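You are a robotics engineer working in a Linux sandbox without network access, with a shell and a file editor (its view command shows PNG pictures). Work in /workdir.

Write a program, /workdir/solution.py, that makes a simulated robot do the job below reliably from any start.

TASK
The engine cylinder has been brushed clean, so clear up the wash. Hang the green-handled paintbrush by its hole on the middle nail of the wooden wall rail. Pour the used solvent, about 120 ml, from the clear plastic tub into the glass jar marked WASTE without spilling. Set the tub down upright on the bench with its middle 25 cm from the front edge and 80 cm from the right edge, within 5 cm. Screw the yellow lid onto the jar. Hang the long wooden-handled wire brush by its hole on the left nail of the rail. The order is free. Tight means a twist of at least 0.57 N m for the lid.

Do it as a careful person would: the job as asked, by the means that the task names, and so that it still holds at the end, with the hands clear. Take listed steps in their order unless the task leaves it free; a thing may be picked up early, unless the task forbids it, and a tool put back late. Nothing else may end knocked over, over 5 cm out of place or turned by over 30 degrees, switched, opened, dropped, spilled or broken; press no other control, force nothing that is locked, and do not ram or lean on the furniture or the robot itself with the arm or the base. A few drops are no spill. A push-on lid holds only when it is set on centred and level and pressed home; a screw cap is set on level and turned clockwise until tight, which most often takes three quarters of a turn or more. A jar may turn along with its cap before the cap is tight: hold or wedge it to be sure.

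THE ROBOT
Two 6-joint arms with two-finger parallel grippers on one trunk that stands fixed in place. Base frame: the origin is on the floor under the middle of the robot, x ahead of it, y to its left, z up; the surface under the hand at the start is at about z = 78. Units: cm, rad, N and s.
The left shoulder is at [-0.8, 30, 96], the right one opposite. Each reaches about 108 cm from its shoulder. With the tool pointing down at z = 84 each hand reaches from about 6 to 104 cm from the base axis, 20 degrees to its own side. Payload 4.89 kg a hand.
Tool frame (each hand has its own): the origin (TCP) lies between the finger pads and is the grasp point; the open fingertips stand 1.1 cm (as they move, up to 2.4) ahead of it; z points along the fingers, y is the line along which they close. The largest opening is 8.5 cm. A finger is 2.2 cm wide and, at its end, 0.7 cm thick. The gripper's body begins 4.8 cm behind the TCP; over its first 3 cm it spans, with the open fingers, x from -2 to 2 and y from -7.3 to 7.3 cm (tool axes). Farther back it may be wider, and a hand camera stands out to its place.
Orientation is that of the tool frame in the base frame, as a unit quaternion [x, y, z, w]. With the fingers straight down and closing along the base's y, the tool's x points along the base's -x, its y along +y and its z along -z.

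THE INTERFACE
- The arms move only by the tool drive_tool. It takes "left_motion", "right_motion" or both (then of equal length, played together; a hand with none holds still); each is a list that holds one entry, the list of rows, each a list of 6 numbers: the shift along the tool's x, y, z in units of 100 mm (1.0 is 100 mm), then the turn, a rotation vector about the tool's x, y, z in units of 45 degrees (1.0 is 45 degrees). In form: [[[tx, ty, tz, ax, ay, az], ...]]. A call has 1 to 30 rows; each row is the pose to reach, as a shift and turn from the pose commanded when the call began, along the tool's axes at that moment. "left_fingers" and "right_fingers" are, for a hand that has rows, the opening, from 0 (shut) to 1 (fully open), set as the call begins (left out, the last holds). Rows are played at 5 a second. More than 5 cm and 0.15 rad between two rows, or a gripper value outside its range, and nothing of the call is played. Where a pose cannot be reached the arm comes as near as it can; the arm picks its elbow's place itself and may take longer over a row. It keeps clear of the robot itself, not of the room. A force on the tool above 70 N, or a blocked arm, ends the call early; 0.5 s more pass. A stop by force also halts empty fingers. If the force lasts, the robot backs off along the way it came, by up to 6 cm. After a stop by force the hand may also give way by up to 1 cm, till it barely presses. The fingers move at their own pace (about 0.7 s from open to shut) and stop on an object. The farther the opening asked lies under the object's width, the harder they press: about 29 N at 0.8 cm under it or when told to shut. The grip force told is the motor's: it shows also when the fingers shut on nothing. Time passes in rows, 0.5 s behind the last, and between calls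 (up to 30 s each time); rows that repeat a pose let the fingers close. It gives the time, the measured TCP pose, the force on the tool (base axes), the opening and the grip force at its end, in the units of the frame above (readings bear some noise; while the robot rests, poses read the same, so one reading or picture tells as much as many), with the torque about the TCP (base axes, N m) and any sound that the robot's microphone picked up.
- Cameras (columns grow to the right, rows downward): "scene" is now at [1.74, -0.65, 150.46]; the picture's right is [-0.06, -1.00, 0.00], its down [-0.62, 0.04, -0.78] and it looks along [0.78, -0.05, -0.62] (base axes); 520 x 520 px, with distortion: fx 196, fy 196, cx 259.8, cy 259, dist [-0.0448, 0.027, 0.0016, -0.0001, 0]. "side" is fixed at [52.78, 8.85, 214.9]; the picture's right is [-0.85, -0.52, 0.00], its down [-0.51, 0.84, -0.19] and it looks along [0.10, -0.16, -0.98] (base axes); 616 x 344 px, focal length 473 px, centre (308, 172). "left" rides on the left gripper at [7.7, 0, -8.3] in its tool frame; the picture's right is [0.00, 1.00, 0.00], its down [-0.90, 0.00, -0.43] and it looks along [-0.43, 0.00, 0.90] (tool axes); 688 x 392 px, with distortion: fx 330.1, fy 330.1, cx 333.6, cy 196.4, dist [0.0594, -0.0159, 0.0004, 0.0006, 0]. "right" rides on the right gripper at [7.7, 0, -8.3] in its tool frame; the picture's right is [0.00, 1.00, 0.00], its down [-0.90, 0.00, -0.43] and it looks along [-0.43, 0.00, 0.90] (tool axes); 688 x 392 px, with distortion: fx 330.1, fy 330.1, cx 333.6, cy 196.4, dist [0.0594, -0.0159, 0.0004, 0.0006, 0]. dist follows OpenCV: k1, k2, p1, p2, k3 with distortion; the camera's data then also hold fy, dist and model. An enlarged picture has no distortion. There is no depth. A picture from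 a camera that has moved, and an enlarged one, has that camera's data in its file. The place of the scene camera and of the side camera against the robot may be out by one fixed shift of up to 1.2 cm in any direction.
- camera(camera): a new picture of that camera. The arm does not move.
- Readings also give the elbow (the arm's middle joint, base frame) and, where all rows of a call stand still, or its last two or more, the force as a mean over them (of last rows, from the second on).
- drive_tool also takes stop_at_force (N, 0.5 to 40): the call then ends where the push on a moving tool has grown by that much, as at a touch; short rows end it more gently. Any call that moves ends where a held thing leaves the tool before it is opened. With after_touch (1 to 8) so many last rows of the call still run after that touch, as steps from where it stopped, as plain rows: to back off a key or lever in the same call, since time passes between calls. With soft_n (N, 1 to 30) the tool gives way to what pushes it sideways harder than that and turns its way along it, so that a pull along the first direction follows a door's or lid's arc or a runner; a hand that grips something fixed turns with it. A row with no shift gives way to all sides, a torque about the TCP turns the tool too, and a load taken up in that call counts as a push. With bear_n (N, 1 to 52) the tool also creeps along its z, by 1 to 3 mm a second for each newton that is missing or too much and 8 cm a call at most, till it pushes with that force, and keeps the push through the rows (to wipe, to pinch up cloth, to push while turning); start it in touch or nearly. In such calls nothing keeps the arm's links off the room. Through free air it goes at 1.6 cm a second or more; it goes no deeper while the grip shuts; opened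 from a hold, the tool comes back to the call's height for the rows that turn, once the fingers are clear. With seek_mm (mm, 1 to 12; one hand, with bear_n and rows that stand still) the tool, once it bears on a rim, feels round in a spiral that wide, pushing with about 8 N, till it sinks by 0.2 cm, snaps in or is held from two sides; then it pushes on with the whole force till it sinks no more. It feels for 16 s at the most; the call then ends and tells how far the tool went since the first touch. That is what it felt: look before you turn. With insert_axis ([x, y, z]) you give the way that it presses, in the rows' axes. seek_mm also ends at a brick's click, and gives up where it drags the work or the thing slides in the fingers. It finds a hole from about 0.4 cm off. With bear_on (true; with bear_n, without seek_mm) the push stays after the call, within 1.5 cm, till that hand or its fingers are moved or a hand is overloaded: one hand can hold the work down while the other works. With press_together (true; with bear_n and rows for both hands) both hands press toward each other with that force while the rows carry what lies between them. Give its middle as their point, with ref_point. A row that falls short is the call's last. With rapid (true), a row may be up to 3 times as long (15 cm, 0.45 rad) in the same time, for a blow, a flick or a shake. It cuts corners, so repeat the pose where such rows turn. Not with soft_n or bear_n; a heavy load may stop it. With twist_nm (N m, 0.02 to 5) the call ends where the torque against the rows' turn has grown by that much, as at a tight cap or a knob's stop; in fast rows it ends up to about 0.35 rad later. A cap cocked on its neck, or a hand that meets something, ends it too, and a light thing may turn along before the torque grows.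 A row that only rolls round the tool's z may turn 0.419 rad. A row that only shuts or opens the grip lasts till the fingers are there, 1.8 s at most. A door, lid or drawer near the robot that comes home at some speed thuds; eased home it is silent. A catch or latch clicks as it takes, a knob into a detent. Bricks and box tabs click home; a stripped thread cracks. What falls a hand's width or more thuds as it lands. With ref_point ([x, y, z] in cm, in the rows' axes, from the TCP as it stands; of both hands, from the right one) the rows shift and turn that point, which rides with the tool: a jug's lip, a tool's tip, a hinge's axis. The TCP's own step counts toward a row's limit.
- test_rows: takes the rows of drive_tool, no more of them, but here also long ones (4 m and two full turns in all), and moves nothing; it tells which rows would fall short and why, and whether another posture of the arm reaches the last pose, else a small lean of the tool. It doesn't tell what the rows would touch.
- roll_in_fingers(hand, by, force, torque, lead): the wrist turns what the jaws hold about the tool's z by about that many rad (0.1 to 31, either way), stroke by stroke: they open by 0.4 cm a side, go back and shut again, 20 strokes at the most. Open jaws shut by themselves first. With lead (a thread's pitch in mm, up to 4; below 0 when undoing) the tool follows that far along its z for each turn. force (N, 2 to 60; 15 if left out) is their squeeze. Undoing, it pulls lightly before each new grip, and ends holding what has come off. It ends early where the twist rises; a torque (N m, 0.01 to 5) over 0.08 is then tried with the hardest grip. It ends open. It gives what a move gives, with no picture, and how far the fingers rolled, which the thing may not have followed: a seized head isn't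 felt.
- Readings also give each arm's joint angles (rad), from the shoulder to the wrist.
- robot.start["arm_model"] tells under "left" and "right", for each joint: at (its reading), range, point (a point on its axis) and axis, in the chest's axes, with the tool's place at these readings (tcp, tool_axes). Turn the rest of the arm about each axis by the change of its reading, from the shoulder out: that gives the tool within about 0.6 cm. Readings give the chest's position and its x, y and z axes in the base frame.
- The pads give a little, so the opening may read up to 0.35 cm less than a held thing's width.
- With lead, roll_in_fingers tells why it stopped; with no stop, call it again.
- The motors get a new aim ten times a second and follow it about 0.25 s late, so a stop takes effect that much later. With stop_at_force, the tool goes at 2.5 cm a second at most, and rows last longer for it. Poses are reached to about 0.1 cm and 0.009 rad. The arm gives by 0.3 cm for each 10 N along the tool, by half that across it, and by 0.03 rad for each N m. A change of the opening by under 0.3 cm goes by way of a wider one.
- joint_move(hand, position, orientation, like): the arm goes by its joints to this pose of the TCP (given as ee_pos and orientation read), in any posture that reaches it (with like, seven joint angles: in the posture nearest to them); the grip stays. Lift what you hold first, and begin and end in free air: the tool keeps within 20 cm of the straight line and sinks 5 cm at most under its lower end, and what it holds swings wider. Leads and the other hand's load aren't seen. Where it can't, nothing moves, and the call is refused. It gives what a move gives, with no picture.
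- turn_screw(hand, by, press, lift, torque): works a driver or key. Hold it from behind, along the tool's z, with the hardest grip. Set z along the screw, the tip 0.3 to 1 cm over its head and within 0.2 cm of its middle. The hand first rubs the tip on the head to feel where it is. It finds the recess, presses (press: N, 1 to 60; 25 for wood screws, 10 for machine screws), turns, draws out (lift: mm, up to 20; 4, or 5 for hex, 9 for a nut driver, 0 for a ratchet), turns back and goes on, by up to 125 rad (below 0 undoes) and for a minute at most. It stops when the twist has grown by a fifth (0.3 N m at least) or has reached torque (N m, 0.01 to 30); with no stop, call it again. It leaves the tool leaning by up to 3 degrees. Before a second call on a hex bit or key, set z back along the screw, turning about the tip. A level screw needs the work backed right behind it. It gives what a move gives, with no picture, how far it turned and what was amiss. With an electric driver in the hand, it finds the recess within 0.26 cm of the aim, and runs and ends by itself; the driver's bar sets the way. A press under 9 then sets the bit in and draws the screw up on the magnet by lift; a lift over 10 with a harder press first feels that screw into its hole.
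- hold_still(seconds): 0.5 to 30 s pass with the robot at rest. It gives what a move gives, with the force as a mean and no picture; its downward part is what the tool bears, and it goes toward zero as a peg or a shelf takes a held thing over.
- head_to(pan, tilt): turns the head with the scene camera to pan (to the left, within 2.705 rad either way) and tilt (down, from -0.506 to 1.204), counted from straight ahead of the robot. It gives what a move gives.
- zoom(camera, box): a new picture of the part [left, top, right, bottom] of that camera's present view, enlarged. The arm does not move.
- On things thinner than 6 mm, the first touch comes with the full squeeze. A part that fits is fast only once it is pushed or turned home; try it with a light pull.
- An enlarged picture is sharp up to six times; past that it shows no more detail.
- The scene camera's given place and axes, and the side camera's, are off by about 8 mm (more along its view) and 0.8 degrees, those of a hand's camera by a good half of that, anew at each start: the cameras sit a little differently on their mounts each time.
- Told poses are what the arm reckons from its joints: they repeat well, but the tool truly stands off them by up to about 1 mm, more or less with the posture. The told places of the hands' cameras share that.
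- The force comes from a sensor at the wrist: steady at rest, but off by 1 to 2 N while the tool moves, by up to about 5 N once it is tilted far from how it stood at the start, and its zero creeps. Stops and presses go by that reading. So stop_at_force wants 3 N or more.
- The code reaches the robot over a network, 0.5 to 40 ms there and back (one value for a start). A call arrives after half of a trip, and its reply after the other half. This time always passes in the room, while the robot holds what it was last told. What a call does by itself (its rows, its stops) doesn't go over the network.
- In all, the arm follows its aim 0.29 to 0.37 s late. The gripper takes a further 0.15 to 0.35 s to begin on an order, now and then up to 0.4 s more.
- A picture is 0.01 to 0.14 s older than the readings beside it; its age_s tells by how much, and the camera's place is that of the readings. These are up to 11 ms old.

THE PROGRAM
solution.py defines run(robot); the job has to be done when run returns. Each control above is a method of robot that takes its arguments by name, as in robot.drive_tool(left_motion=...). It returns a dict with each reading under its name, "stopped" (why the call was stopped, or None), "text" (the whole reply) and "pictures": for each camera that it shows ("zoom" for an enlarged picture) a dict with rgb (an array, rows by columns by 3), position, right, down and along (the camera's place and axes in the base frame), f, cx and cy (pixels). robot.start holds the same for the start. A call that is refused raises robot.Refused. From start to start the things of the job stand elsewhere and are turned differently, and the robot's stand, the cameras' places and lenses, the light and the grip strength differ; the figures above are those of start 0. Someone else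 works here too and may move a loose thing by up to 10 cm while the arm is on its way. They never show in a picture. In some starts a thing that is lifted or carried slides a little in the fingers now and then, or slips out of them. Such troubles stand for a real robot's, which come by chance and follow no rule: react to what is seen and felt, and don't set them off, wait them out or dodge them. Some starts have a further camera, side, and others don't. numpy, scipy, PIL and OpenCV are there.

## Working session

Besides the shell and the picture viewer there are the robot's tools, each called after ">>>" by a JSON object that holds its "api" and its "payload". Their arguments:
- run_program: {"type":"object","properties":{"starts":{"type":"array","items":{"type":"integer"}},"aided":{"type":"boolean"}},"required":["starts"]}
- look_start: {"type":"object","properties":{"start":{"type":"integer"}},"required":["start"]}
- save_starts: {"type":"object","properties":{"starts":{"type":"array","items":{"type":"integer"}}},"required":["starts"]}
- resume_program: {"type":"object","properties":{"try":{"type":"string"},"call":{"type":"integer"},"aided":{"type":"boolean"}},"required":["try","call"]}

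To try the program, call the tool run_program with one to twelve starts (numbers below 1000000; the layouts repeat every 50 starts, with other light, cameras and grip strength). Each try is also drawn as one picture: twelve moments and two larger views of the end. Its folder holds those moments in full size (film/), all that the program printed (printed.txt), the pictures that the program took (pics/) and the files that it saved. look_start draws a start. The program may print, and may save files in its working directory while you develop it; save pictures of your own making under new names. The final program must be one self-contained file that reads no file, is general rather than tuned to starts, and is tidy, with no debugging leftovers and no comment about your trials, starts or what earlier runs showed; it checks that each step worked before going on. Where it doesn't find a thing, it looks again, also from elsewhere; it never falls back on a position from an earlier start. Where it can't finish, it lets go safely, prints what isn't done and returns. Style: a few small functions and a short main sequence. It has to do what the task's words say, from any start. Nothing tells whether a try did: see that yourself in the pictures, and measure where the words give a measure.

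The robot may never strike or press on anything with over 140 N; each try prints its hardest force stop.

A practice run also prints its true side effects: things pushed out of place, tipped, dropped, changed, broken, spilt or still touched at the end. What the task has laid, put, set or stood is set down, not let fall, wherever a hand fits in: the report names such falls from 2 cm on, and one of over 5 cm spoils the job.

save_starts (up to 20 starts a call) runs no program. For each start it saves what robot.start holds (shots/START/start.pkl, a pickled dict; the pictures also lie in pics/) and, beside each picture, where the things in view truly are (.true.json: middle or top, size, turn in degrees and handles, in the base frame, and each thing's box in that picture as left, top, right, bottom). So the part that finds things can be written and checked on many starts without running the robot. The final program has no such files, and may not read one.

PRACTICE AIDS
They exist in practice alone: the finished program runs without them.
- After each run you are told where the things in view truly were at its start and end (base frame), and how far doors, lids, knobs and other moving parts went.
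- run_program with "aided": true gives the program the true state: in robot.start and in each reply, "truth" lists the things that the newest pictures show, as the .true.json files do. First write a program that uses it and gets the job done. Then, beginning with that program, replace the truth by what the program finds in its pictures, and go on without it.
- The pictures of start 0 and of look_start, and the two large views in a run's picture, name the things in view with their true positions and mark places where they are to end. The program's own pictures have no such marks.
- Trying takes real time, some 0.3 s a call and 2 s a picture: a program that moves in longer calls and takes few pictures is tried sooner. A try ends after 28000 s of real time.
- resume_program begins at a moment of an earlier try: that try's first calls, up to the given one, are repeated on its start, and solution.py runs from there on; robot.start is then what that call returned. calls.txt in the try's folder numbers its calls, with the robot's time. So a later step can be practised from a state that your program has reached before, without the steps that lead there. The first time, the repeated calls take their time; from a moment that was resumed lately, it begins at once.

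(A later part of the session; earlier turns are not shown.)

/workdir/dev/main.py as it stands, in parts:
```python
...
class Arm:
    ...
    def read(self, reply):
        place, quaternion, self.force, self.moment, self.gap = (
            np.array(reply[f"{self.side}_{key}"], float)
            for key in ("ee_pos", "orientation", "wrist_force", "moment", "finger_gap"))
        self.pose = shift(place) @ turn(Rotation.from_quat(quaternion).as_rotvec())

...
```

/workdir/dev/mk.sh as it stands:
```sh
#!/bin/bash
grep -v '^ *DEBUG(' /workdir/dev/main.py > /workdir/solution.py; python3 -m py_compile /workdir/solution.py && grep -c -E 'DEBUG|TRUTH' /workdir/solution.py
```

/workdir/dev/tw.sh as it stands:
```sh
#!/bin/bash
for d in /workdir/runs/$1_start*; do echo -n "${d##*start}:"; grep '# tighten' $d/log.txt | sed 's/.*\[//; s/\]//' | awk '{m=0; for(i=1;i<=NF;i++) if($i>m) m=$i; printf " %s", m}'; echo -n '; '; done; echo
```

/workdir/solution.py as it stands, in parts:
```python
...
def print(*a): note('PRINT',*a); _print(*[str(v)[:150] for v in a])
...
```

>>> {"api": "run_program", "payload": {"starts": [226,232,233,234,235,236,237,238,239,240,241,242]}}

```text
start 226: the program ran to its end; ended at 874 s after 374 calls; force stops 0; side effects: none; picture: runs/070_start226/film.png
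truly, at the start (base frame, cm): pale bristled brush middle [79.3, -17.4, 84.1], turned 54.0 degrees; middle nail top [99.5, 3.0, 130.4], turned -90.0 degrees; wash tub middle [84.7, -17.8, 80.7], turned -144.0 degrees; waste jar middle [63.6, -28.1, 84.9], turned -89.0 degrees; wash bench top [62.3, 5.0, 78.0], turned -90.0 degrees; wire brush middle [54.4, 30.9, 80.0], turned 95.0 degrees; left nail top [99.5, 14.0, 130.4], turned -90.0 degrees
truly, at the end (base frame, cm): pale bristled brush middle [99.5, 3.0, 122.8], turned 173.0 degrees; middle nail top [99.5, 3.0, 130.4], turned -90.0 degrees; wash tub middle [46.9, 4.8, 80.7], turned 180.0 degrees; waste jar middle [64.4, -28.1, 84.9], turned -107.0 degrees; wash bench top [62.3, 5.0, 78.0], turned -90.0 degrees; wire brush middle [100.2, 14.0, 117.7], turned -178.0 degrees; left nail top [99.5, 14.0, 130.4], turned -90.0 degrees; vice jaw middle [21.9, -64.0, 85.0], slid to 0.0 (shut 0.0, open 8.0)
truly, parts that move: parts scale tare button slides from 0 (shut) to 2 (open) mm: -0 at the start, -0 to -0 on the way, -0 at the end; vice jaw slides from 0 (shut) to 80 (open) mm: 0 at the start, 0 to 0 on the way, 0 at the end
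Trouble with the wire brush: the left arm did not get through (stopped in row 7 (left hand): the held thing left the tool; the commanded pose is now t
The wash is cleared up.

start 232: the program ran to its end; ended at 726 s after 317 calls; force stops 0; side effects: none; picture: runs/070_start232/film.png
truly, at the start (base frame, cm): pale bristled brush middle [79.3, -22.4, 84.1], turned 54.0 degrees; middle nail top [99.5, -2.0, 130.4], turned -90.0 degrees; wash tub middle [84.7, -22.8, 80.7], turned -144.0 degrees; waste jar middle [51.2, -37.9, 84.9], turned 49.0 degrees; wash bench top [62.2, 0.0, 78.0], turned -90.0 degrees; wire brush middle [47.9, 25.5, 80.0], turned -93.0 degrees; left nail top [99.5, 9.0, 130.4], turned -90.0 degrees
truly, at the end (base frame, cm): pale bristled brush middle [99.6, -1.9, 122.8], turned 174.0 degrees; middle nail top [99.5, -2.0, 130.4], turned -90.0 degrees; wash tub middle [46.9, 0.1, 80.7], turned -180.0 degrees; waste jar middle [51.0, -38.0, 84.9], turned 40.0 degrees; wash bench top [62.2, 0.0, 78.0], turned -90.0 degrees; wire brush middle [100.1, 9.0, 117.7], turned -176.0 degrees; left nail top [99.5, 9.0, 130.4], turned -90.0 degrees; lid middle [51.0, -38.0, 91.4], turned 3.0 degrees; vice jaw middle [21.9, -69.0, 85.0], slid to 0.0 (shut 0.0, open 8.0)
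truly, parts that move: parts scale tare button slides from 0 (shut) to 2 (open) mm: -0 at the start, -0 to -0 on the way, -0 at the end; vice jaw slides from 0 (shut) to 80 (open) mm: 0 at the start, 0 to 0 on the way, 0 at the end; top spares chest drawer slides from 0 (shut) to 315 (open) mm: 0 at the start, 0 to 0 on the way, 0 at the end
Trouble with the solvent: the right arm did not get through (stopped in row 16 (right hand): the held thing left the tool; the commanded pose is now t
Trouble with the tub: the right arm did not get through (stopped in row 9 (right hand): the held thing left the tool; the commanded pose is now the me
Trouble with the tub: it had to be set down anew
The wash is cleared up.

start 233: the program ran to its end; ended at 616 s after 279 calls; force stops 0; side effects: none; picture: runs/070_start233/film.png
truly, at the start (base frame, cm): pale bristled brush middle [79.3, -22.4, 84.1], turned 54.0 degrees; middle nail top [99.5, -2.0, 130.4], turned -90.0 degrees; wash tub middle [84.7, -22.8, 80.7], turned -144.0 degrees; waste jar middle [62.3, -41.6, 84.9], turned -77.0 degrees; wash bench top [62.2, 0.0, 78.0], turned -90.0 degrees; wire brush middle [56.7, 31.0, 80.0], turned -3.0 degrees; left nail top [99.5, 9.0, 130.4], turned -90.0 degrees
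truly, at the end (base frame, cm): pale bristled brush middle [99.5, -1.9, 122.8], turned 174.0 degrees; middle nail top [99.5, -2.0, 130.4], turned -90.0 degrees; wash tub middle [46.9, 0.1, 80.7], turned -180.0 degrees; waste jar middle [62.4, -41.6, 84.9], turned -85.0 degrees; wash bench top [62.2, 0.0, 78.0], turned -90.0 degrees; wire brush middle [100.1, 8.9, 117.7], turned -176.0 degrees; left nail top [99.5, 9.0, 130.4], turned -90.0 degrees; lid middle [62.4, -41.6, 91.4], turned -16.0 degrees; vice jaw middle [21.9, -69.0, 85.0], slid to 0.0 (shut 0.0, open 8.0)
truly, parts that move: parts scale tare button slides from 0 (shut) to 2 (open) mm: -0 at the start, -0 to -0 on the way, -0 at the end; vice jaw slides from 0 (shut) to 80 (open) mm: 0 at the start, 0 to 0 on the way, 0 at the end; top spares chest drawer slides from 0 (shut) to 315 (open) mm: 0 at the start, 0 to 0 on the way, 0 at the end
The wash is cleared up.

start 234: the program ran to its end; ended at 624 s after 288 calls; force stops 0; side effects: none; picture: runs/070_start234/film.png
truly, at the start (base frame, cm): pale bristled brush middle [79.3, -22.4, 84.1], turned 54.0 degrees; middle nail top [99.5, -2.0, 130.4], turned -90.0 degrees; wash tub middle [84.7, -22.8, 80.7], turned -144.0 degrees; waste jar middle [65.0, -43.4, 84.9], turned 90.0 degrees; wash bench top [62.3, 0.0, 78.0], turned -90.0 degrees; wire brush middle [70.3, 34.9, 80.0], turned 162.0 degrees; left nail top [99.5, 9.0, 130.4], turned -90.0 degrees
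truly, at the end (base frame, cm): pale bristled brush middle [99.7, -1.9, 122.8], turned 178.0 degrees; middle nail top [99.5, -2.0, 130.4], turned -90.0 degrees; wash tub middle [46.8, 0.1, 80.7], turned 180.0 degrees; waste jar middle [65.3, -43.5, 84.9], turned 77.0 degrees; wash bench top [62.3, 0.0, 78.0], turned -90.0 degrees; wire brush middle [100.1, 9.1, 117.7], turned 177.0 degrees; left nail top [99.5, 9.0, 130.4], turned -90.0 degrees; lid middle [65.3, -43.5, 91.4], turned -22.0 degrees; vice jaw middle [22.0, -69.0, 85.0], slid to 0.0 (shut 0.0, open 8.0)
truly, parts that move: parts scale tare button slides from 0 (shut) to 2 (open) mm: -0 at the start, -0 to -0 on the way, -0 at the end; vice jaw slides from 0 (shut) to 80 (open) mm: 0 at the start, 0 to 0 on the way, 0 at the end
The wash is cleared up.

start 235: the program ran to its end; ended at 986 s after 412 calls; force stops 0; side effects: none; picture: runs/070_start235/film.png
truly, at the start (base frame, cm): pale bristled brush middle [79.3, -22.4, 84.1], turned 54.0 degrees; middle nail top [99.5, -2.0, 130.4], turned -90.0 degrees; wash tub middle [84.7, -22.8, 80.7], turned -144.0 degrees; waste jar middle [57.8, -34.0, 84.9], turned -128.0 degrees; wash bench top [62.2, 0.0, 78.0], turned -90.0 degrees; wire brush middle [55.1, 37.3, 80.0], turned -99.0 degrees; left nail top [99.5, 9.0, 130.4], turned -90.0 degrees
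truly, at the end (base frame, cm): pale bristled brush middle [99.6, -2.1, 122.8], turned -164.0 degrees; middle nail top [99.5, -2.0, 130.4], turned -90.0 degrees; wash tub middle [47.0, -0.2, 80.7], turned 180.0 degrees; waste jar middle [57.8, -34.0, 84.9], turned -133.0 degrees; wash bench top [62.2, 0.0, 78.0], turned -90.0 degrees; wire brush middle [100.2, 9.0, 117.7], turned 180.0 degrees; left nail top [99.5, 9.0, 130.4], turned -90.0 degrees; lid middle [57.8, -34.0, 91.4], turned -6.0 degrees; vice jaw middle [21.9, -69.0, 85.0], slid to 0.0 (shut 0.0, open 8.0)
truly, parts that move: parts scale tare button slides from 0 (shut) to 2 (open) mm: -0 at the start, -0 to -0 on the way, -0 at the end; vice jaw slides from 0 (shut) to 80 (open) mm: 0 at the start, 0 to 0 on the way, 0 at the end; top spares chest drawer slides from 0 (shut) to 315 (open) mm: 0 at the start, 0 to 0 on the way, 0 at the end
Trouble with the wire brush: the fingers met something on their way down
Trouble with the wire brush: the left arm did not get through (stopped in row 11 (left hand): the held thing left the tool; the commanded pose is now 
Trouble with the wire brush: the left arm did not get through (stopped in row 20 (left hand): the held thing left the tool; the commanded pose is now 
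Trouble with the wire brush: the left arm did not get through (stopped in row 2 (left hand): the held thing left the tool; the commanded pose is now t
The wash is cleared up.

start 236: the program ran to its end; ended at 1188 s after 516 calls; force stops 0; side effects: none; picture: runs/070_start236/film.png
truly, at the start (base frame, cm): pale bristled brush middle [79.3, -27.4, 84.1], turned 54.0 degrees; middle nail top [99.5, -7.0, 130.4], turned -90.0 degrees; wash tub middle [84.7, -27.8, 80.7], turned -144.0 degrees; waste jar middle [55.0, -25.0, 84.9], turned -135.0 degrees; wash bench top [62.2, -5.0, 78.0], turned -90.0 degrees; wire brush middle [36.4, 20.8, 80.0], turned -26.0 degrees; left nail top [99.5, 4.0, 130.4], turned -90.0 degrees
truly, at the end (base frame, cm): pale bristled brush middle [99.5, -7.0, 122.8], turned 171.0 degrees; middle nail top [99.5, -7.0, 130.4], turned -90.0 degrees; wash tub middle [47.0, -4.9, 80.7], turned 180.0 degrees; waste jar middle [55.2, -25.0, 84.9], turned -140.0 degrees; wash bench top [62.2, -5.0, 78.0], turned -90.0 degrees; wire brush middle [99.4, 4.1, 117.7], turned 26.0 degrees; left nail top [99.5, 4.0, 130.4], turned -90.0 degrees; vice jaw middle [21.9, -74.0, 85.0], slid to 0.0 (shut 0.0, open 8.0)
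truly, parts that move: parts scale tare button slides from 0 (shut) to 2 (open) mm: -0 at the start, -0 to -0 on the way, -0 at the end; vice jaw slides from 0 (shut) to 80 (open) mm: 0 at the start, 0 to 0 on the way, 0 at the end; top spares chest drawer slides from 0 (shut) to 315 (open) mm: 0 at the start, 0 to 0 on the way, 0 at the end; second spares chest drawer slides from 0 (shut) to 315 (open) mm: 0 at the start, 0 to 0 on the way, 0 at the end
Trouble with the wire brush: the left arm did not get through (stopped in row 10 (left hand): the held thing left the tool; the commanded pose is now 
Trouble with the wire brush: the left arm did not get through (stopped in row 3 (left hand): the held thing left the tool; the commanded pose is now t
Trouble with the wire brush: the left arm did not get through (stopped in row 23 (left hand): the held thing left the tool; the commanded pose is now 
Trouble with the wire brush: it slipped out of the fingers
Trouble with the wire brush: the left arm did not get through (stopped in row 27 (left hand): the held thing left the tool; the commanded pose is now 
Trouble with the lid: the lid did not go over the neck
The wash is cleared up.

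start 237: the program ran to its end; ended at 608 s after 277 calls; force stops 0; side effects: none; picture: runs/070_start237/film.png
truly, at the start (base frame, cm): pale bristled brush middle [79.3, -22.4, 84.1], turned 54.0 degrees; middle nail top [99.5, -2.0, 130.4], turned -90.0 degrees; wash tub middle [84.7, -22.8, 80.7], turned -144.0 degrees; waste jar middle [54.9, -24.7, 84.9], turned 49.0 degrees; wash bench top [62.2, 0.0, 78.0], turned -90.0 degrees; wire brush middle [50.8, 28.4, 80.0], turned 155.0 degrees; left nail top [99.5, 9.0, 130.4], turned -90.0 degrees
truly, at the end (base frame, cm): pale bristled brush middle [99.5, -2.1, 122.8], turned -170.0 degrees; middle nail top [99.5, -2.0, 130.4], turned -90.0 degrees; wash tub middle [46.7, 0.2, 80.7], turned -180.0 degrees; waste jar middle [54.7, -24.6, 84.9], turned 48.0 degrees; wash bench top [62.2, 0.0, 78.0], turned -90.0 degrees; wire brush middle [100.1, 9.0, 117.7], turned -177.0 degrees; left nail top [99.5, 9.0, 130.4], turned -90.0 degrees; vice jaw middle [21.9, -69.0, 85.0], slid to 0.0 (shut 0.0, open 8.0)
truly, parts that move: parts scale tare button slides from 0 (shut) to 2 (open) mm: -0 at the start, -0 to -0 on the way, -0 at the end; vice jaw slides from 0 (shut) to 80 (open) mm: 0 at the start, 0 to 0 on the way, 0 at the end; top spares chest drawer slides from 0 (shut) to 315 (open) mm: 0 at the start, 0 to 0 on the way, 0 at the end
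The wash is cleared up.

start 238: the program ran to its end; ended at 618 s after 274 calls; force stops 0; side effects: none; picture: runs/070_start238/film.png
truly, at the start (base frame, cm): pale bristled brush middle [79.3, -22.4, 84.1], turned 54.0 degrees; middle nail top [99.5, -2.0, 130.4], turned -90.0 degrees; wash tub middle [84.7, -22.8, 80.7], turned -144.0 degrees; waste jar middle [60.1, -32.8, 84.9], turned -27.0 degrees; wash bench top [62.2, 0.0, 78.0], turned -90.0 degrees; wire brush middle [54.0, 30.4, 80.0], turned 15.0 degrees; left nail top [99.5, 9.0, 130.4], turned -90.0 degrees
truly, at the end (base frame, cm): pale bristled brush middle [99.6, -2.1, 122.8], turned -169.0 degrees; middle nail top [99.5, -2.0, 130.4], turned -90.0 degrees; wash tub middle [46.9, 0.4, 80.7], turned 180.0 degrees; waste jar middle [60.0, -32.7, 84.9], turned -32.0 degrees; wash bench top [62.2, 0.0, 78.0], turned -90.0 degrees; wire brush middle [100.1, 9.0, 117.7], turned 179.0 degrees; left nail top [99.5, 9.0, 130.4], turned -90.0 degrees; lid middle [60.0, -32.7, 91.4], turned -2.0 degrees; vice jaw middle [21.9, -69.0, 85.0], slid to 0.0 (shut 0.0, open 8.0)
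truly, parts that move: parts scale tare button slides from 0 (shut) to 2 (open) mm: -0 at the start, -0 to -0 on the way, -0 at the end; vice jaw slides from 0 (shut) to 80 (open) mm: 0 at the start, 0 to 0 on the way, 0 at the end; top spares chest drawer slides from 0 (shut) to 315 (open) mm: 0 at the start, 0 to 0 on the way, 0 at the end
The wash is cleared up.

start 239: the program ran to its end; ended at 693 s after 309 calls; force stops 0; side effects: none; picture: runs/070_start239/film.png
truly, at the start (base frame, cm): pale bristled brush middle [79.3, -17.4, 84.1], turned 54.0 degrees; middle nail top [99.5, 3.0, 130.4], turned -90.0 degrees; wash tub middle [84.7, -17.8, 80.7], turned -144.0 degrees; waste jar middle [63.4, -33.4, 84.9], turned 81.0 degrees; wash bench top [62.3, 5.0, 78.0], turned -90.0 degrees; wire brush middle [51.5, 30.7, 80.0], turned 95.0 degrees; left nail top [99.5, 14.0, 130.4], turned -90.0 degrees
truly, at the end (base frame, cm): pale bristled brush middle [99.6, 2.9, 122.8], turned -163.0 degrees; middle nail top [99.5, 3.0, 130.4], turned -90.0 degrees; wash tub middle [46.8, 5.0, 80.7], turned -180.0 degrees; waste jar middle [63.3, -33.4, 84.9], turned 67.0 degrees; wash bench top [62.3, 5.0, 78.0], turned -90.0 degrees; wire brush middle [100.1, 14.0, 117.7], turned -177.0 degrees; left nail top [99.5, 14.0, 130.4], turned -90.0 degrees; vice jaw middle [21.9, -64.0, 85.0], slid to 0.0 (shut 0.0, open 8.0); lid middle [63.3, -33.4, 91.4], turned -19.0 degrees
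truly, parts that move: parts scale tare button slides from 0 (shut) to 2 (open) mm: -0 at the start, -0 to -0 on the way, -0 at the end; vice jaw slides from 0 (shut) to 80 (open) mm: 0 at the start, 0 to 0 on the way, 0 at the end
Trouble with the solvent: the right arm did not get through (stopped in row 9 (right hand): the held thing left the tool; the commanded pose is now th
Trouble with the tub: it had to be set down anew
The wash is cleared up.

start 240: the program ran to its end; ended at 617 s after 281 calls; force stops 0; side effects: none; picture: runs/070_start240/film.png
truly, at the start (base frame, cm): pale bristled brush middle [79.3, -27.4, 84.1], turned 54.0 degrees; middle nail top [99.5, -7.0, 130.4], turned -90.0 degrees; wash tub middle [84.7, -27.8, 80.7], turned -144.0 degrees; waste jar middle [59.2, -43.7, 84.9], turned 146.0 degrees; wash bench top [62.2, -5.0, 78.0], turned -90.0 degrees; wire brush middle [65.0, 4.0, 80.0], turned 98.0 degrees; left nail top [99.5, 4.0, 130.4], turned -90.0 degrees
truly, at the end (base frame, cm): pale bristled brush middle [99.6, -7.1, 122.8], turned -175.0 degrees; middle nail top [99.5, -7.0, 130.4], turned -90.0 degrees; wash tub middle [46.8, -4.6, 80.7], turned -180.0 degrees; waste jar middle [58.9, -43.5, 84.9], turned 134.0 degrees; wash bench top [62.2, -5.0, 78.0], turned -90.0 degrees; wire brush middle [100.0, 4.0, 117.7], turned -178.0 degrees; left nail top [99.5, 4.0, 130.4], turned -90.0 degrees; lid middle [58.9, -43.5, 91.4], turned -16.0 degrees; vice jaw middle [21.9, -74.0, 85.0], slid to 0.0 (shut 0.0, open 8.0)
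truly, parts that move: parts scale tare button slides from 0 (shut) to 2 (open) mm: -0 at the start, -0 to -0 on the way, -0 at the end; vice jaw slides from 0 (shut) to 80 (open) mm: 0 at the start, 0 to 0 on the way, 0 at the end
The wash is cleared up.

start 241: the program ran to its end; ended at 721 s after 318 calls; force stops 0; side effects: none; picture: runs/070_start241/film.png
truly, at the start (base frame, cm): pale bristled brush middle [84.3, -27.4, 84.1], turned 54.0 degrees; middle nail top [104.5, -7.0, 130.4], turned -90.0 degrees; wash tub middle [89.7, -27.8, 80.7], turned -144.0 degrees; waste jar middle [52.6, -46.9, 84.9], turned -30.0 degrees; wash bench top [67.3, -5.0, 78.0], turned -90.0 degrees; wire brush middle [68.6, 24.3, 80.0], turned -83.0 degrees; left nail top [104.5, 4.0, 130.4], turned -90.0 degrees
truly, at the end (base frame, cm): pale bristled brush middle [104.3, -7.1, 122.8], turned -167.0 degrees; middle nail top [104.5, -7.0, 130.4], turned -90.0 degrees; wash tub middle [52.0, -4.9, 80.7], turned 180.0 degrees; waste jar middle [52.4, -46.7, 84.9], turned -30.0 degrees; wash bench top [67.3, -5.0, 78.0], turned -90.0 degrees; wire brush middle [105.1, 4.1, 117.7], turned 169.0 degrees; left nail top [104.5, 4.0, 130.4], turned -90.0 degrees; lid middle [52.4, -46.7, 91.4], turned -9.0 degrees; vice jaw middle [27.0, -74.0, 85.0], slid to 0.0 (shut 0.0, open 8.0)
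truly, parts that move: parts scale tare button slides from 0 (shut) to 2 (open) mm: -0 at the start, -0 to -0 on the way, -0 at the end; vice jaw slides from 0 (shut) to 80 (open) mm: 0 at the start, 0 to 0 on the way, 0 at the end; vice screw bar turns from 0 (shut) to 200 (open) degrees: 0 at the start, 0 to 0 on the way, 0 at the end
The wash is cleared up.

start 242: the program ran to its end; ended at 730 s after 313 calls; force stops 0; side effects: none; picture: runs/070_start242/film.png
truly, at the start (base frame, cm): pale bristled brush middle [79.3, -22.4, 84.1], turned 54.0 degrees; middle nail top [99.5, -2.0, 130.4], turned -90.0 degrees; wash tub middle [84.7, -22.8, 80.7], turned -144.0 degrees; waste jar middle [64.1, -40.1, 84.9], turned 74.0 degrees; wash bench top [62.2, 0.0, 78.0], turned -90.0 degrees; wire brush middle [49.1, 32.6, 80.0], turned -105.0 degrees; left nail top [99.5, 9.0, 130.4], turned -90.0 degrees
truly, at the end (base frame, cm): pale bristled brush middle [99.5, -2.0, 122.8], turned 169.0 degrees; middle nail top [99.5, -2.0, 130.4], turned -90.0 degrees; wash tub middle [46.9, 0.2, 80.7], turned 180.0 degrees; waste jar middle [64.6, -40.2, 84.9], turned 59.0 degrees; wash bench top [62.2, 0.0, 78.0], turned -90.0 degrees; wire brush middle [100.1, 9.1, 117.7], turned 177.0 degrees; left nail top [99.5, 9.0, 130.4], turned -90.0 degrees; lid middle [64.6, -40.2, 91.4], turned -22.0 degrees; vice jaw middle [21.9, -69.0, 85.0], slid to 0.0 (shut 0.0, open 8.0)
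truly, parts that move: parts scale tare button slides from 0 (shut) to 2 (open) mm: -0 at the start, -0 to -0 on the way, -0 at the end; vice jaw slides from 0 (shut) to 80 (open) mm: 0 at the start, 0 to 0 on the way, 0 at the end; top spares chest drawer slides from 0 (shut) to 315 (open) mm: 0 at the start, 0 to 0 on the way, 0 at the end
The wash is cleared up.
```

```bash
cd /workdir/dev; ./tw.sh 070
```

```text
226: 0.6 0.84; 232: 0.82; 233: 0.8; 234: 0.78; 235: 0.82; 236: 0.82; 237: 0.78; 238: 0.78; 239: 0.73; 240: 0.84; 241: 0.66 0.79; 242: 0.68 0.82; 
```

```bash
cd /workdir/dev; ./mk.sh; awk 'length>120' ../solution.py; wc -l ../solution.py; grep -n -i -E 'truth|open\(|pickle|json|start [0-9]|trial|debug|sleep' ../solution.py; python3 - <<'E'
import ast,re,collections
s=open('/workdir/solution.py').read(); t=ast.parse(s)
names=[n.name for n in ast.walk(t) if isinstance(n,(ast.FunctionDef,ast.ClassDef))]+[x.id for n in t.body if isinstance(n,ast.Assign) for tg in n.targets for x in ast.walk(tg) if isinstance(x,ast.Name)]
print([n for n in names if len(re.findall(r'\b'+n+r'\b',s))<2])
E
diff main_v8.py main.py; md5sum ../solution.py; cp ../solution.py final_v10.py
```

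```text
0
1109 ../solution.py
[]
127a128
>         self.misses = 0         # grips in a row that got hold of nothing
180c181
<         hand = apply(self.mirror @ T, [[10, 0, -9], [0, 0, -10], *load])
---
>         root, *hand = apply(self.mirror @ T, [-HAND * Z, [10, 0, -9], [0, 0, -10], *load])
182c183,184
<                    hand[:, 0].min() - 17, apply(T, -HAND * Z)[0] - 22, wrist[2] - BENCH - 19)
---
>                    np.min(hand, 0)[0] - 17, root[0] - 22, norm(root - ARM_BASE * [1, -1, 1]) - 36,
>                    wrist[2] - BENCH - 19)
542a545
>     arm.misses += 1
549a553
>     arm.misses = 0
567a572,573
>     if arm.gap < 0.12:
>         raise Failed("it slipped out of the fingers")
590c596
< # hole, waist: their x on the brush; shank, lever: from the hole to the fingers, and to the point it swings about;
---
> # hole: its x on the brush; shank, lever: from the hole to the fingers, and to the point it swings about;
592,593c598,599
< # edges: those to be seen round the hole
< Brush = namedtuple("Brush", "thing hole waist shank lever bore sink opening nail edges")
---
> # holds: x and width of the parts by which it can be moved; edges: those to be seen round the hole
> Brush = namedtuple("Brush", "thing hole shank lever bore sink opening nail holds edges")
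595,596c601,602
< PAINTBRUSH = Brush(GREEN_HANDLE, 4.05, -2.45, 6.5, 6.5, 0.27, 0.35, 3.0, 0, ring(0.275))
< WIRE_BRUSH = Brush(WOODEN_STOCK, 12.05, 2, 7.6, 24.5, 0.41, 2.9, 4.5, 11,
---
> PAINTBRUSH = Brush(GREEN_HANDLE, 4.05, 6.5, 6.5, 0.27, 0.35, 3.0, 0, ((-2.45, 1.3), (3, 2.3), (-7, 3.8)), ring(0.275))
> WIRE_BRUSH = Brush(WOODEN_STOCK, 12.05, 7.6, 24.5, 0.41, 2.9, 4.5, 11, ((2, 2), (-6, 4), (8, 2.3)),
645c651
<     """Lays a brush where either arm reaches it; one on its side is rolled until it tips onto its tufts."""
---
>     """Lays a brush where either arm reaches it; one on its side, if held by its handle, is tipped onto its tufts."""
648,649c654,657
<     waist = place @ shift(brush.waist * X)
<     grips = [brush_grip(arm, brush._replace(sink=0.5) if tufts else brush, waist @ turn(Z * angle), 0, lean)
---
>     x, width = brush.holds[arm.misses % len(brush.holds)]
>     y, roll = (0, tufts * rad(70)) if x > 0 else (tufts * 1.35, 0)
>     part = place @ shift(x, y, 0)
>     grips = [brush_grip(arm, brush._replace(sink=0.5) if tufts else brush, part @ turn(Z * angle), 0, lean)
652c660
<     hold = shift(3.5 * Z) @ turn(-X * tufts * rad(70)) @ inv(place) @ grip
---
>     hold = shift(3.5 * Z) @ turn(-X * roll) @ inv(place) @ grip
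654c662
<     take(arm, grip, brush.opening, 0.8, 2.8)
---
>     take(arm, grip, width + 2, 0.8, width + 1)
663c671
<     if on_side(place) or not arm.reaches(grip):
---
>     if on_side(place) or arm.misses > 1 or not arm.reaches(grip):
691c699
<     for sink in np.linspace(brush.sink, brush.sink / 2, 5):
---
>     for sink in brush.sink * np.arange(1, 0.3, -0.125):
817a826
>     seen["set down"] = False
859a869
>     seen["set down"] = True
876c886
<     """Makes sure that the tub stands on its place, and sets it there again if it does not."""
---
>     """Makes sure that the tub was set down by hand and stands on its place, and sets it there again if not."""
878c888
<     if norm((at(approach(arm, TUB, seen)) - seen["tub's place"])[:2]) > 3:
---
>     if not seen.get("set down") or norm((at(approach(arm, TUB, seen)) - seen["tub's place"])[:2]) > 3:
881c891
<         raise Failed("it stood off its place")
---
>         raise Failed("it had to be set down anew")
990,992c1000,1005
<     """Wedges the jar between the open fingers and keeps pushing."""
<     arm.line(wedge(arm, jar, 1.5), 1)
<     if not arm.feel(wedge(arm, jar, -1), 4, 0.15):
---
>     """Wedges the jar between the open fingers and keeps pushing; a tilted hand reads some push even in free air."""
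>     arm.line(wedge(arm, jar, 0.4), 0.6)
>     out = arm.outward(at(jar))
>     idle = float(np.clip(-arm.force @ out, -6, 6))
>     arm.drive([arm.aim] * 12, bear_n=idle + 10, bear_on=True, insert_axis=list(out @ arm.aim[:3, :3]))
>     if -arm.force @ out < idle + 4:
994d1006
<     arm.drive([arm.aim] * 10, bear_n=7, bear_on=True, insert_axis=list(arm.outward(at(jar)) @ arm.aim[:3, :3]))
758cae40ee9de5e5f08685fd090dbdcd  ../solution.py
```

>>> {"api": "run_program", "payload": {"starts": [243,244,245,246,247,248,249,250,251,252,253,254]}}

```text
start 243: the program ran to its end; ended at 682 s after 303 calls; force stops 0; side effects: none; picture: runs/071_start243/film.png
truly, at the start (base frame, cm): pale bristled brush middle [79.3, -22.4, 84.1], turned 54.0 degrees; middle nail top [99.5, -2.0, 130.4], turned -90.0 degrees; wash tub middle [84.7, -22.8, 80.7], turned -144.0 degrees; waste jar middle [56.0, -28.1, 84.9], turned -123.0 degrees; wash bench top [62.2, 0.0, 78.0], turned -90.0 degrees; wire brush middle [39.0, 23.5, 80.0], turned -137.0 degrees; left nail top [99.5, 9.0, 130.4], turned -90.0 degrees
truly, at the end (base frame, cm): pale bristled brush middle [99.5, -1.9, 122.8], turned 167.0 degrees; middle nail top [99.5, -2.0, 130.4], turned -90.0 degrees; wash tub middle [46.9, -0.1, 80.7], turned -180.0 degrees; waste jar middle [56.1, -28.1, 84.9], turned -127.0 degrees; wash bench top [62.2, 0.0, 78.0], turned -90.0 degrees; wire brush middle [100.1, 9.0, 117.7], turned -178.0 degrees; left nail top [99.5, 9.0, 130.4], turned -90.0 degrees; vice jaw middle [21.9, -69.0, 85.0], slid to 0.0 (shut 0.0, open 8.0); lid middle [56.1, -28.1, 91.4], turned -2.0 degrees
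truly, parts that move: parts scale tare button slides from 0 (shut) to 2 (open) mm: -0 at the start, -0 to -0 on the way, -0 at the end; vice jaw slides from 0 (shut) to 80 (open) mm: 0 at the start, 0 to 0 on the way, 0 at the end; top spares chest drawer slides from 0 (shut) to 315 (open) mm: 0 at the start, 0 to 0 on the way, 0 at the end; second spares chest drawer slides from 0 (shut) to 315 (open) mm: 0 at the start, 0 to 0 on the way, 0 at the end
Trouble with the solvent: the right arm did not get through (stopped in row 9 (right hand): the held thing left the tool; the commanded pose is now the measured one)
Trouble with the tub: it had to be set down anew
The wash is cleared up.

start 244: the program ran to its end; ended at 673 s after 308 calls; force stops 0; side effects: none; picture: runs/071_start244/film.png
truly, at the start (base frame, cm): pale bristled brush middle [84.3, -22.4, 84.1], turned 54.0 degrees; middle nail top [104.5, -2.0, 130.4], turned -90.0 degrees; wash tub middle [89.7, -22.8, 80.7], turned -144.0 degrees; waste jar middle [59.7, -26.4, 84.9], turned -84.0 degrees; wash bench top [67.2, 0.0, 78.0], turned -90.0 degrees; wire brush middle [52.1, 27.4, 80.0], turned -92.0 degrees; left nail top [104.5, 9.0, 130.4], turned -90.0 degrees
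truly, at the end (base frame, cm): pale bristled brush middle [104.6, -2.1, 122.8], turned -170.0 degrees; middle nail top [104.5, -2.0, 130.4], turned -90.0 degrees; wash tub middle [52.1, 0.3, 80.7], turned 180.0 degrees; waste jar middle [59.8, -26.4, 84.9], turned -89.0 degrees; wash bench top [67.2, 0.0, 78.0], turned -90.0 degrees; wire brush middle [105.0, 9.0, 117.7], turned 168.0 degrees; left nail top [104.5, 9.0, 130.4], turned -90.0 degrees; vice jaw middle [26.9, -69.0, 85.0], slid to 0.0 (shut 0.0, open 8.0)
truly, parts that move: parts scale tare button slides from 0 (shut) to 2 (open) mm: -0 at the start, -0 to -0 on the way, -0 at the end; vice jaw slides from 0 (shut) to 80 (open) mm: 0 at the start, 0 to 0 on the way, 0 at the end; top spares chest drawer slides from 0 (shut) to 315 (open) mm: 0 at the start, 0 to 0 on the way, 0 at the end
The wash is cleared up.

start 245: the program ran to its end; ended at 1212 s after 497 calls; force stops 0; side effects: none; picture: runs/071_start245/film.png
truly, at the start (base frame, cm): pale bristled brush middle [79.3, -17.4, 84.1], turned 54.0 degrees; middle nail top [99.5, 3.0, 130.4], turned -90.0 degrees; wash tub middle [84.7, -17.8, 80.7], turned -144.0 degrees; waste jar middle [64.1, -33.5, 84.9], turned -65.0 degrees; wash bench top [62.3, 5.0, 78.0], turned -90.0 degrees; wire brush middle [49.2, 26.6, 80.0], turned -125.0 degrees; left nail top [99.5, 14.0, 130.4], turned -90.0 degrees
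truly, at the end (base frame, cm): pale bristled brush middle [99.4, 2.9, 122.8], turned -165.0 degrees; middle nail top [99.5, 3.0, 130.4], turned -90.0 degrees; wash tub middle [47.1, 5.1, 80.7], turned 180.0 degrees; waste jar middle [64.1, -33.5, 84.9], turned -65.0 degrees; wash bench top [62.3, 5.0, 78.0], turned -90.0 degrees; wire brush middle [100.2, 14.0, 117.7], turned -177.0 degrees; left nail top [99.5, 14.0, 130.4], turned -90.0 degrees; vice jaw middle [21.9, -64.0, 85.0], slid to 0.0 (shut 0.0, open 8.0)
truly, parts that move: parts scale tare button slides from 0 (shut) to 2 (open) mm: -0 at the start, -0 to -0 on the way, -0 at the end; vice jaw slides from 0 (shut) to 80 (open) mm: 0 at the start, 0 to 0 on the way, 0 at the end; vice screw bar turns from 0 (shut) to 200 (open) degrees: 0 at the start, 0 to 0 on the way, 0 at the end; top spares chest drawer slides from 0 (shut) to 315 (open) mm: 0 at the start, 0 to 0 on the way, 0 at the end
Trouble with the wire brush: the left arm did not get through (stopped in row 13 (left hand): the held thing left the tool; the commanded pose is now the measured one)
Trouble with the wire brush: the left arm did not get through (stopped in row 7 (left hand): the held thing left the tool; the commanded pose is now the measured one)
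Trouble with the lid: the right arm did not get through (stopped in row 13 (right hand): the held thing left the tool; the commanded pose is now the measured one)
Trouble with the lid: the right arm did not get through (a pose was out of reach)
Trouble with the lid: the right arm did not get through (a pose was out of reach)
Trouble with the lid: the right arm did not get through (a pose was out of reach)
Trouble with the lid: the right arm did not get through (a pose was out of reach)
Trouble with the lid: the right arm did not get through (a pose was out of reach)
Trouble with the lid: the right arm did not get through (a pose was out of reach)
Trouble with the lid: the right arm did not get through (a pose was out of reach)
Trouble with the lid: the right arm did not get through (a pose was out of reach)
Trouble with the lid: the right arm did not get through (a pose was out of reach)
Trouble with the lid: the right arm did not get through (a pose was out of reach)
Trouble with the lid: the right arm did not get through (a pose was out of reach)
Trouble with the lid: the right arm did not get through (a pose was out of reach)
Trouble with the lid: the right arm did not get through (a pose was out of reach)
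Not done: screwing the lid on

start 246: the program ran to its end; ended at 832 s after 352 calls; force stops 0; side effects: none; picture: runs/071_start246/film.png
truly, at the start (base frame, cm): pale bristled brush middle [79.3, -27.4, 84.1], turned 54.0 degrees; middle nail top [99.5, -7.0, 130.4], turned -90.0 degrees; wash tub middle [84.7, -27.8, 80.7], turned -144.0 degrees; waste jar middle [63.3, -38.3, 84.9], turned -80.0 degrees; wash bench top [62.3, -5.0, 78.0], turned -90.0 degrees; wire brush middle [39.1, 19.0, 80.0], turned -111.0 degrees; left nail top [99.5, 4.0, 130.4], turned -90.0 degrees
truly, at the end (base frame, cm): pale bristled brush middle [99.5, -6.9, 122.8], turned 168.0 degrees; middle nail top [99.5, -7.0, 130.4], turned -90.0 degrees; wash tub middle [46.9, -5.3, 80.7], turned 180.0 degrees; waste jar middle [64.3, -38.3, 84.9], turned -101.0 degrees; wash bench top [62.3, -5.0, 78.0], turned -90.0 degrees; wire brush middle [100.0, 4.0, 117.7], turned -179.0 degrees; left nail top [99.5, 4.0, 130.4], turned -90.0 degrees; lid middle [64.3, -38.3, 91.4], turned -24.0 degrees
truly, parts that move: parts scale tare button slides from 0 (shut) to 2 (open) mm: -0 at the start, -0 to -0 on the way, -0 at the end; vice jaw slides from 0 (shut) to 80 (open) mm: 0 at the start, 0 to 0 on the way, 0 at the end; top spares chest drawer slides from 0 (shut) to 315 (open) mm: 0 at the start, 0 to 0 on the way, 0 at the end; second spares chest drawer slides from 0 (shut) to 315 (open) mm: 0 at the start, 0 to 0 on the way, 0 at the end
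Trouble with the lid: the lid did not go over the neck
The wash is cleared up.

start 247: the program ran to its end; ended at 845 s after 359 calls; force stops 0; side effects: none; picture: runs/071_start247/film.png
truly, at the start (base frame, cm): pale bristled brush middle [79.3, -22.4, 84.1], turned 54.0 degrees; middle nail top [99.5, -2.0, 130.4], turned -90.0 degrees; wash tub middle [84.7, -22.8, 80.7], turned -144.0 degrees; waste jar middle [56.5, -19.2, 84.9], turned -122.0 degrees; wash bench top [62.2, 0.0, 78.0], turned -90.0 degrees; wire brush middle [56.8, 32.8, 80.0], turned -163.0 degrees; left nail top [99.5, 9.0, 130.4], turned -90.0 degrees
truly, at the end (base frame, cm): pale bristled brush middle [99.4, -2.1, 122.8], turned -176.0 degrees; middle nail top [99.5, -2.0, 130.4], turned -90.0 degrees; wash tub middle [47.2, 0.1, 80.7], turned 180.0 degrees; waste jar middle [56.6, -19.1, 84.9], turned -127.0 degrees; wash bench top [62.2, 0.0, 78.0], turned -90.0 degrees; wire brush middle [99.3, 9.1, 117.8], turned 20.0 degrees; left nail top [99.5, 9.0, 130.4], turned -90.0 degrees; vice jaw middle [21.9, -69.0, 85.0], slid to 0.0 (shut 0.0, open 8.0)
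truly, parts that move: parts scale tare button slides from 0 (shut) to 2 (open) mm: -0 at the start, -0 to -0 on the way, -0 at the end; vice jaw slides from 0 (shut) to 80 (open) mm: 0 at the start, 0 to 0 on the way, 0 at the end
Trouble with the wire brush: the left arm did not get through (stopped in row 13 (left hand): the held thing left the tool; the commanded pose is now the measured one)
Trouble with the wire brush: the left arm did not get through (stopped in row 12 (left hand): the held thing left the tool; the commanded pose is now the measured one)
Trouble with the wire brush: the left arm did not get through (stopped in row 11 (left hand): the held thing left the tool; the commanded pose is now the measured one)
The wash is cleared up.

start 248: the program ran to its end; ended at 612 s after 278 calls; force stops 0; side effects: none; picture: runs/071_start248/film.png
truly, at the start (base frame, cm): pale bristled brush middle [79.3, -27.4, 84.1], turned 54.0 degrees; middle nail top [99.5, -7.0, 130.4], turned -90.0 degrees; wash tub middle [84.7, -27.8, 80.7], turned -144.0 degrees; waste jar middle [58.1, -40.4, 84.9], turned 166.0 degrees; wash bench top [62.2, -5.0, 78.0], turned -90.0 degrees; wire brush middle [64.2, 7.9, 80.0], turned 79.0 degrees; left nail top [99.5, 4.0, 130.4], turned -90.0 degrees
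truly, at the end (base frame, cm): pale bristled brush middle [99.6, -6.9, 122.8], turned 175.0 degrees; middle nail top [99.5, -7.0, 130.4], turned -90.0 degrees; wash tub middle [46.9, -5.0, 80.7], turned 180.0 degrees; waste jar middle [58.0, -40.4, 84.9], turned 162.0 degrees; wash bench top [62.2, -5.0, 78.0], turned -90.0 degrees; wire brush middle [100.1, 4.1, 117.7], turned 178.0 degrees; left nail top [99.5, 4.0, 130.4], turned -90.0 degrees; lid middle [58.0, -40.4, 91.4], turned -4.0 degrees; vice jaw middle [21.9, -74.0, 85.0], slid to 0.0 (shut 0.0, open 8.0)
truly, parts that move: parts scale tare button slides from 0 (shut) to 2 (open) mm: -0 at the start, -0 to -0 on the way, -0 at the end; vice jaw slides from 0 (shut) to 80 (open) mm: 0 at the start, 0 to 0 on the way, 0 at the end
The wash is cleared up.

start 249: the program ran to its end; ended at 773 s after 331 calls; force stops 0; side effects: none; picture: runs/071_start249/film.png
truly, at the start (base frame, cm): pale bristled brush middle [84.3, -17.4, 84.1], turned 54.0 degrees; middle nail top [104.5, 3.0, 130.4], turned -90.0 degrees; wash tub middle [89.7, -17.8, 80.7], turned -144.0 degrees; waste jar middle [57.3, -36.6, 84.9], turned -12.0 degrees; wash bench top [67.3, 5.0, 78.0], turned -90.0 degrees; wire brush middle [51.0, 26.9, 80.0], turned -155.0 degrees; left nail top [104.5, 14.0, 130.4], turned -90.0 degrees
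truly, at the end (base frame, cm): pale bristled brush middle [104.6, 3.0, 122.8], turned 169.0 degrees; middle nail top [104.5, 3.0, 130.4], turned -90.0 degrees; wash tub middle [52.1, 5.3, 80.7], turned 180.0 degrees; waste jar middle [57.8, -36.5, 84.9], turned -23.0 degrees; wash bench top [67.3, 5.0, 78.0], turned -90.0 degrees; wire brush middle [104.1, 13.9, 117.8], turned -32.0 degrees; left nail top [104.5, 14.0, 130.4], turned -90.0 degrees; lid middle [57.8, -36.5, 91.4], turned -21.0 degrees; vice jaw middle [26.9, -64.0, 85.0], slid to 0.0 (shut 0.0, open 8.0)
truly, parts that move: vice jaw slides from 0 (shut) to 80 (open) mm: 0 at the start, 0 to 0 on the way, 0 at the end; parts scale tare button slides from 0 (shut) to 2 (open) mm: -0 at the start, -0 to -0 on the way, -0 at the end; top spares chest drawer slides from 0 (shut) to 315 (open) mm: 0 at the start, 0 to 0 on the way, 0 at the end; vice screw bar turns from 0 (shut) to 200 (open) degrees: 0 at the start, 0 to 0 on the way, 0 at the end
Trouble with the wire brush: the left arm did not get through (stopped in row 26 (left hand): the held thing left the tool; the commanded pose is now the measured one)
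The wash is cleared up.

start 250: the program ran to its end; ended at 1336 s after 532 calls; force stops 0; side effects: none; picture: runs/071_start250/film.png
truly, at the start (base frame, cm): pale bristled brush middle [79.3, -27.4, 84.1], turned 54.0 degrees; middle nail top [99.5, -7.0, 130.4], turned -90.0 degrees; wash tub middle [84.7, -27.8, 80.7], turned -144.0 degrees; waste jar middle [56.9, -25.2, 84.9], turned 166.0 degrees; wash bench top [62.2, -5.0, 78.0], turned -90.0 degrees; wire brush middle [67.6, 16.3, 80.0], turned 94.0 degrees; left nail top [99.5, 4.0, 130.4], turned -90.0 degrees
truly, at the end (base frame, cm): pale bristled brush middle [99.6, -7.1, 122.8], turned -176.0 degrees; middle nail top [99.5, -7.0, 130.4], turned -90.0 degrees; wash tub middle [47.1, -4.7, 80.7], turned -180.0 degrees; waste jar middle [56.6, -25.4, 84.9], turned 157.0 degrees; wash bench top [62.2, -5.0, 78.0], turned -90.0 degrees; wire brush middle [93.0, -8.5, 79.8], turned 93.0 degrees; left nail top [99.5, 4.0, 130.4], turned -90.0 degrees; vice jaw middle [21.9, -74.0, 85.0], slid to 0.0 (shut 0.0, open 8.0)
truly, parts that move: parts scale tare button slides from 0 (shut) to 2 (open) mm: -0 at the start, -0 to -0 on the way, -0 at the end; vice jaw slides from 0 (shut) to 80 (open) mm: 0 at the start, 0 to 0 on the way, 0 at the end; degreaser spray trigger turns from 0 (shut) to 20 (open) degrees: -0 at the start, -0 to -0 on the way, -0 at the end
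Trouble with the wire brush: it slipped out of the fingers
Trouble with the wire brush: the fingers met something on their way down
Trouble with the wire brush: the fingers met something on their way down
Trouble with the wire brush: the fingers met something on their way down
Trouble with the wire brush: the fingers met something on their way down
Trouble with the wire brush: the fingers met something on their way down
Trouble with the wire brush: the fingers met something on their way down
Trouble with the wire brush: the fingers met something on their way down
Trouble with the wire brush: the fingers met something on their way down
Trouble with the wire brush: the fingers met something on their way down
Trouble with the wire brush: the fingers met something on their way down
Trouble with the wire brush: the fingers met something on their way down
Trouble with the wire brush: the fingers met something on their way down
Trouble with the wire brush: the fingers met something on their way down
Not done: hanging the wire brush

start 251: the program ran to its end; ended at 686 s after 304 calls; force stops 0; side effects: none; picture: runs/071_start251/film.png
truly, at the start (base frame, cm): pale bristled brush middle [79.3, -22.4, 84.1], turned 54.0 degrees; middle nail top [99.5, -2.0, 130.4], turned -90.0 degrees; wash tub middle [84.7, -22.8, 80.7], turned -144.0 degrees; waste jar middle [61.9, -41.3, 84.9], turned -126.0 degrees; wash bench top [62.3, 0.0, 78.0], turned -90.0 degrees; wire brush middle [46.5, 30.4, 80.0], turned -3.0 degrees; left nail top [99.5, 9.0, 130.4], turned -90.0 degrees
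truly, at the end (base frame, cm): pale bristled brush middle [99.7, -2.1, 122.7], turned -177.0 degrees; middle nail top [99.5, -2.0, 130.4], turned -90.0 degrees; wash tub middle [46.9, 0.3, 80.7], turned 180.0 degrees; waste jar middle [61.7, -41.2, 84.9], turned -133.0 degrees; wash bench top [62.3, 0.0, 78.0], turned -90.0 degrees; wire brush middle [100.2, 8.9, 117.7], turned -172.0 degrees; left nail top [99.5, 9.0, 130.4], turned -90.0 degrees; lid middle [61.7, -41.2, 91.4], turned -15.0 degrees; vice jaw middle [22.0, -69.0, 85.0], slid to 0.0 (shut 0.0, open 8.0)
truly, parts that move: parts scale tare button slides from 0 (shut) to 2 (open) mm: -0 at the start, -0 to -0 on the way, -0 at the end; vice jaw slides from 0 (shut) to 80 (open) mm: 0 at the start, 0 to 0 on the way, 0 at the end; top spares chest drawer slides from 0 (shut) to 315 (open) mm: 0 at the start, 0 to 0 on the way, 0 at the end; second spares chest drawer slides from 0 (shut) to 315 (open) mm: 0 at the start, 0 to 0 on the way, 0 at the end
Trouble with the wire brush: the grip missed
The wash is cleared up.

start 252: the program ran to its end; ended at 606 s after 277 calls; force stops 0; side effects: none; picture: runs/071_start252/film.png
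truly, at the start (base frame, cm): pale bristled brush middle [79.3, -22.4, 84.1], turned 54.0 degrees; middle nail top [99.5, -2.0, 130.4], turned -90.0 degrees; wash tub middle [84.7, -22.8, 80.7], turned -144.0 degrees; waste jar middle [55.8, -24.9, 84.9], turned 161.0 degrees; wash bench top [62.2, 0.0, 78.0], turned -90.0 degrees; wire brush middle [36.8, 20.7, 80.0], turned -33.0 degrees; left nail top [99.5, 9.0, 130.4], turned -90.0 degrees
truly, at the end (base frame, cm): pale bristled brush middle [99.6, -2.0, 122.8], turned 172.0 degrees; middle nail top [99.5, -2.0, 130.4], turned -90.0 degrees; wash tub middle [46.8, 0.3, 80.7], turned -180.0 degrees; waste jar middle [55.2, -24.8, 84.9], turned 166.0 degrees; wash bench top [62.2, 0.0, 78.0], turned -90.0 degrees; wire brush middle [100.1, 9.0, 117.7], turned -176.0 degrees; left nail top [99.5, 9.0, 130.4], turned -90.0 degrees; vice jaw middle [21.9, -69.0, 85.0], slid to 0.0 (shut 0.0, open 8.0)
truly, parts that move: parts scale tare button slides from 0 (shut) to 2 (open) mm: -0 at the start, -0 to -0 on the way, -0 at the end; vice jaw slides from 0 (shut) to 80 (open) mm: 0 at the start, 0 to 0 on the way, 0 at the end; top spares chest drawer slides from 0 (shut) to 315 (open) mm: 0 at the start, 0 to 0 on the way, 0 at the end
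The wash is cleared up.

start 253: the program ran to its end; ended at 709 s after 299 calls; force stops 0; side effects: none; picture: runs/071_start253/film.png
truly, at the start (base frame, cm): pale bristled brush middle [84.3, -7.4, 84.1], turned 54.0 degrees; middle nail top [104.5, 13.0, 130.4], turned -90.0 degrees; wash tub middle [89.7, -7.8, 80.7], turned -144.0 degrees; waste jar middle [51.8, -26.9, 84.9], turned 26.0 degrees; wash bench top [67.3, 15.0, 78.0], turned -90.0 degrees; wire brush middle [68.5, 42.2, 80.0], turned -106.0 degrees; left nail top [104.5, 24.0, 130.4], turned -90.0 degrees
truly, at the end (base frame, cm): pale bristled brush middle [104.7, 13.0, 122.7], turned 177.0 degrees; middle nail top [104.5, 13.0, 130.4], turned -90.0 degrees; wash tub middle [51.9, 15.3, 80.7], turned -180.0 degrees; waste jar middle [51.6, -27.3, 84.9], turned 28.0 degrees; wash bench top [67.3, 15.0, 78.0], turned -90.0 degrees; wire brush middle [105.0, 24.0, 117.7], turned -178.0 degrees; left nail top [104.5, 24.0, 130.4], turned -90.0 degrees; vice jaw middle [26.9, -54.0, 85.0], slid to 0.0 (shut 0.0, open 8.0); lid middle [51.6, -27.3, 91.4], turned -9.0 degrees
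truly, parts that move: vice jaw slides from 0 (shut) to 80 (open) mm: 0 at the start, 0 to 0 on the way, 0 at the end; vice screw bar turns from 0 (shut) to 200 (open) degrees: 0 at the start, 0 to 0 on the way, 0 at the end; degreaser spray trigger turns from 0 (shut) to 20 (open) degrees: -0 at the start, -0 to -0 on the way, -0 at the end
The wash is cleared up.

start 254: the program ran to its end; ended at 821 s after 365 calls; force stops 0; side effects: none; picture: runs/071_start254/film.png
truly, at the start (base frame, cm): pale bristled brush middle [84.3, -17.4, 84.1], turned 54.0 degrees; middle nail top [104.5, 3.0, 130.4], turned -90.0 degrees; wash tub middle [89.7, -17.8, 80.7], turned -144.0 degrees; waste jar middle [58.1, -15.2, 84.9], turned 90.0 degrees; wash bench top [67.3, 5.0, 78.0], turned -90.0 degrees; wire brush middle [58.8, 37.2, 80.0], turned -6.0 degrees; left nail top [104.5, 14.0, 130.4], turned -90.0 degrees
truly, at the end (base frame, cm): pale bristled brush middle [104.6, 3.0, 122.8], turned 167.0 degrees; middle nail top [104.5, 3.0, 130.4], turned -90.0 degrees; wash tub middle [52.0, 5.2, 80.7], turned -180.0 degrees; waste jar middle [58.2, -15.3, 84.9], turned 84.0 degrees; wash bench top [67.3, 5.0, 78.0], turned -90.0 degrees; wire brush middle [105.1, 14.0, 117.7], turned -176.0 degrees; left nail top [104.5, 14.0, 130.4], turned -90.0 degrees; vice jaw middle [26.9, -64.0, 85.0], slid to 0.0 (shut 0.0, open 8.0)
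truly, parts that move: vice jaw slides from 0 (shut) to 80 (open) mm: 0 at the start, 0 to 0 on the way, 0 at the end; parts scale tare button slides from 0 (shut) to 2 (open) mm: -0 at the start, -0 to -0 on the way, -0 at the end; top spares chest drawer slides from 0 (shut) to 315 (open) mm: 0 at the start, 0 to 0 on the way, 0 at the end
Trouble with the wire brush: the grip missed
The wash is cleared up.
```

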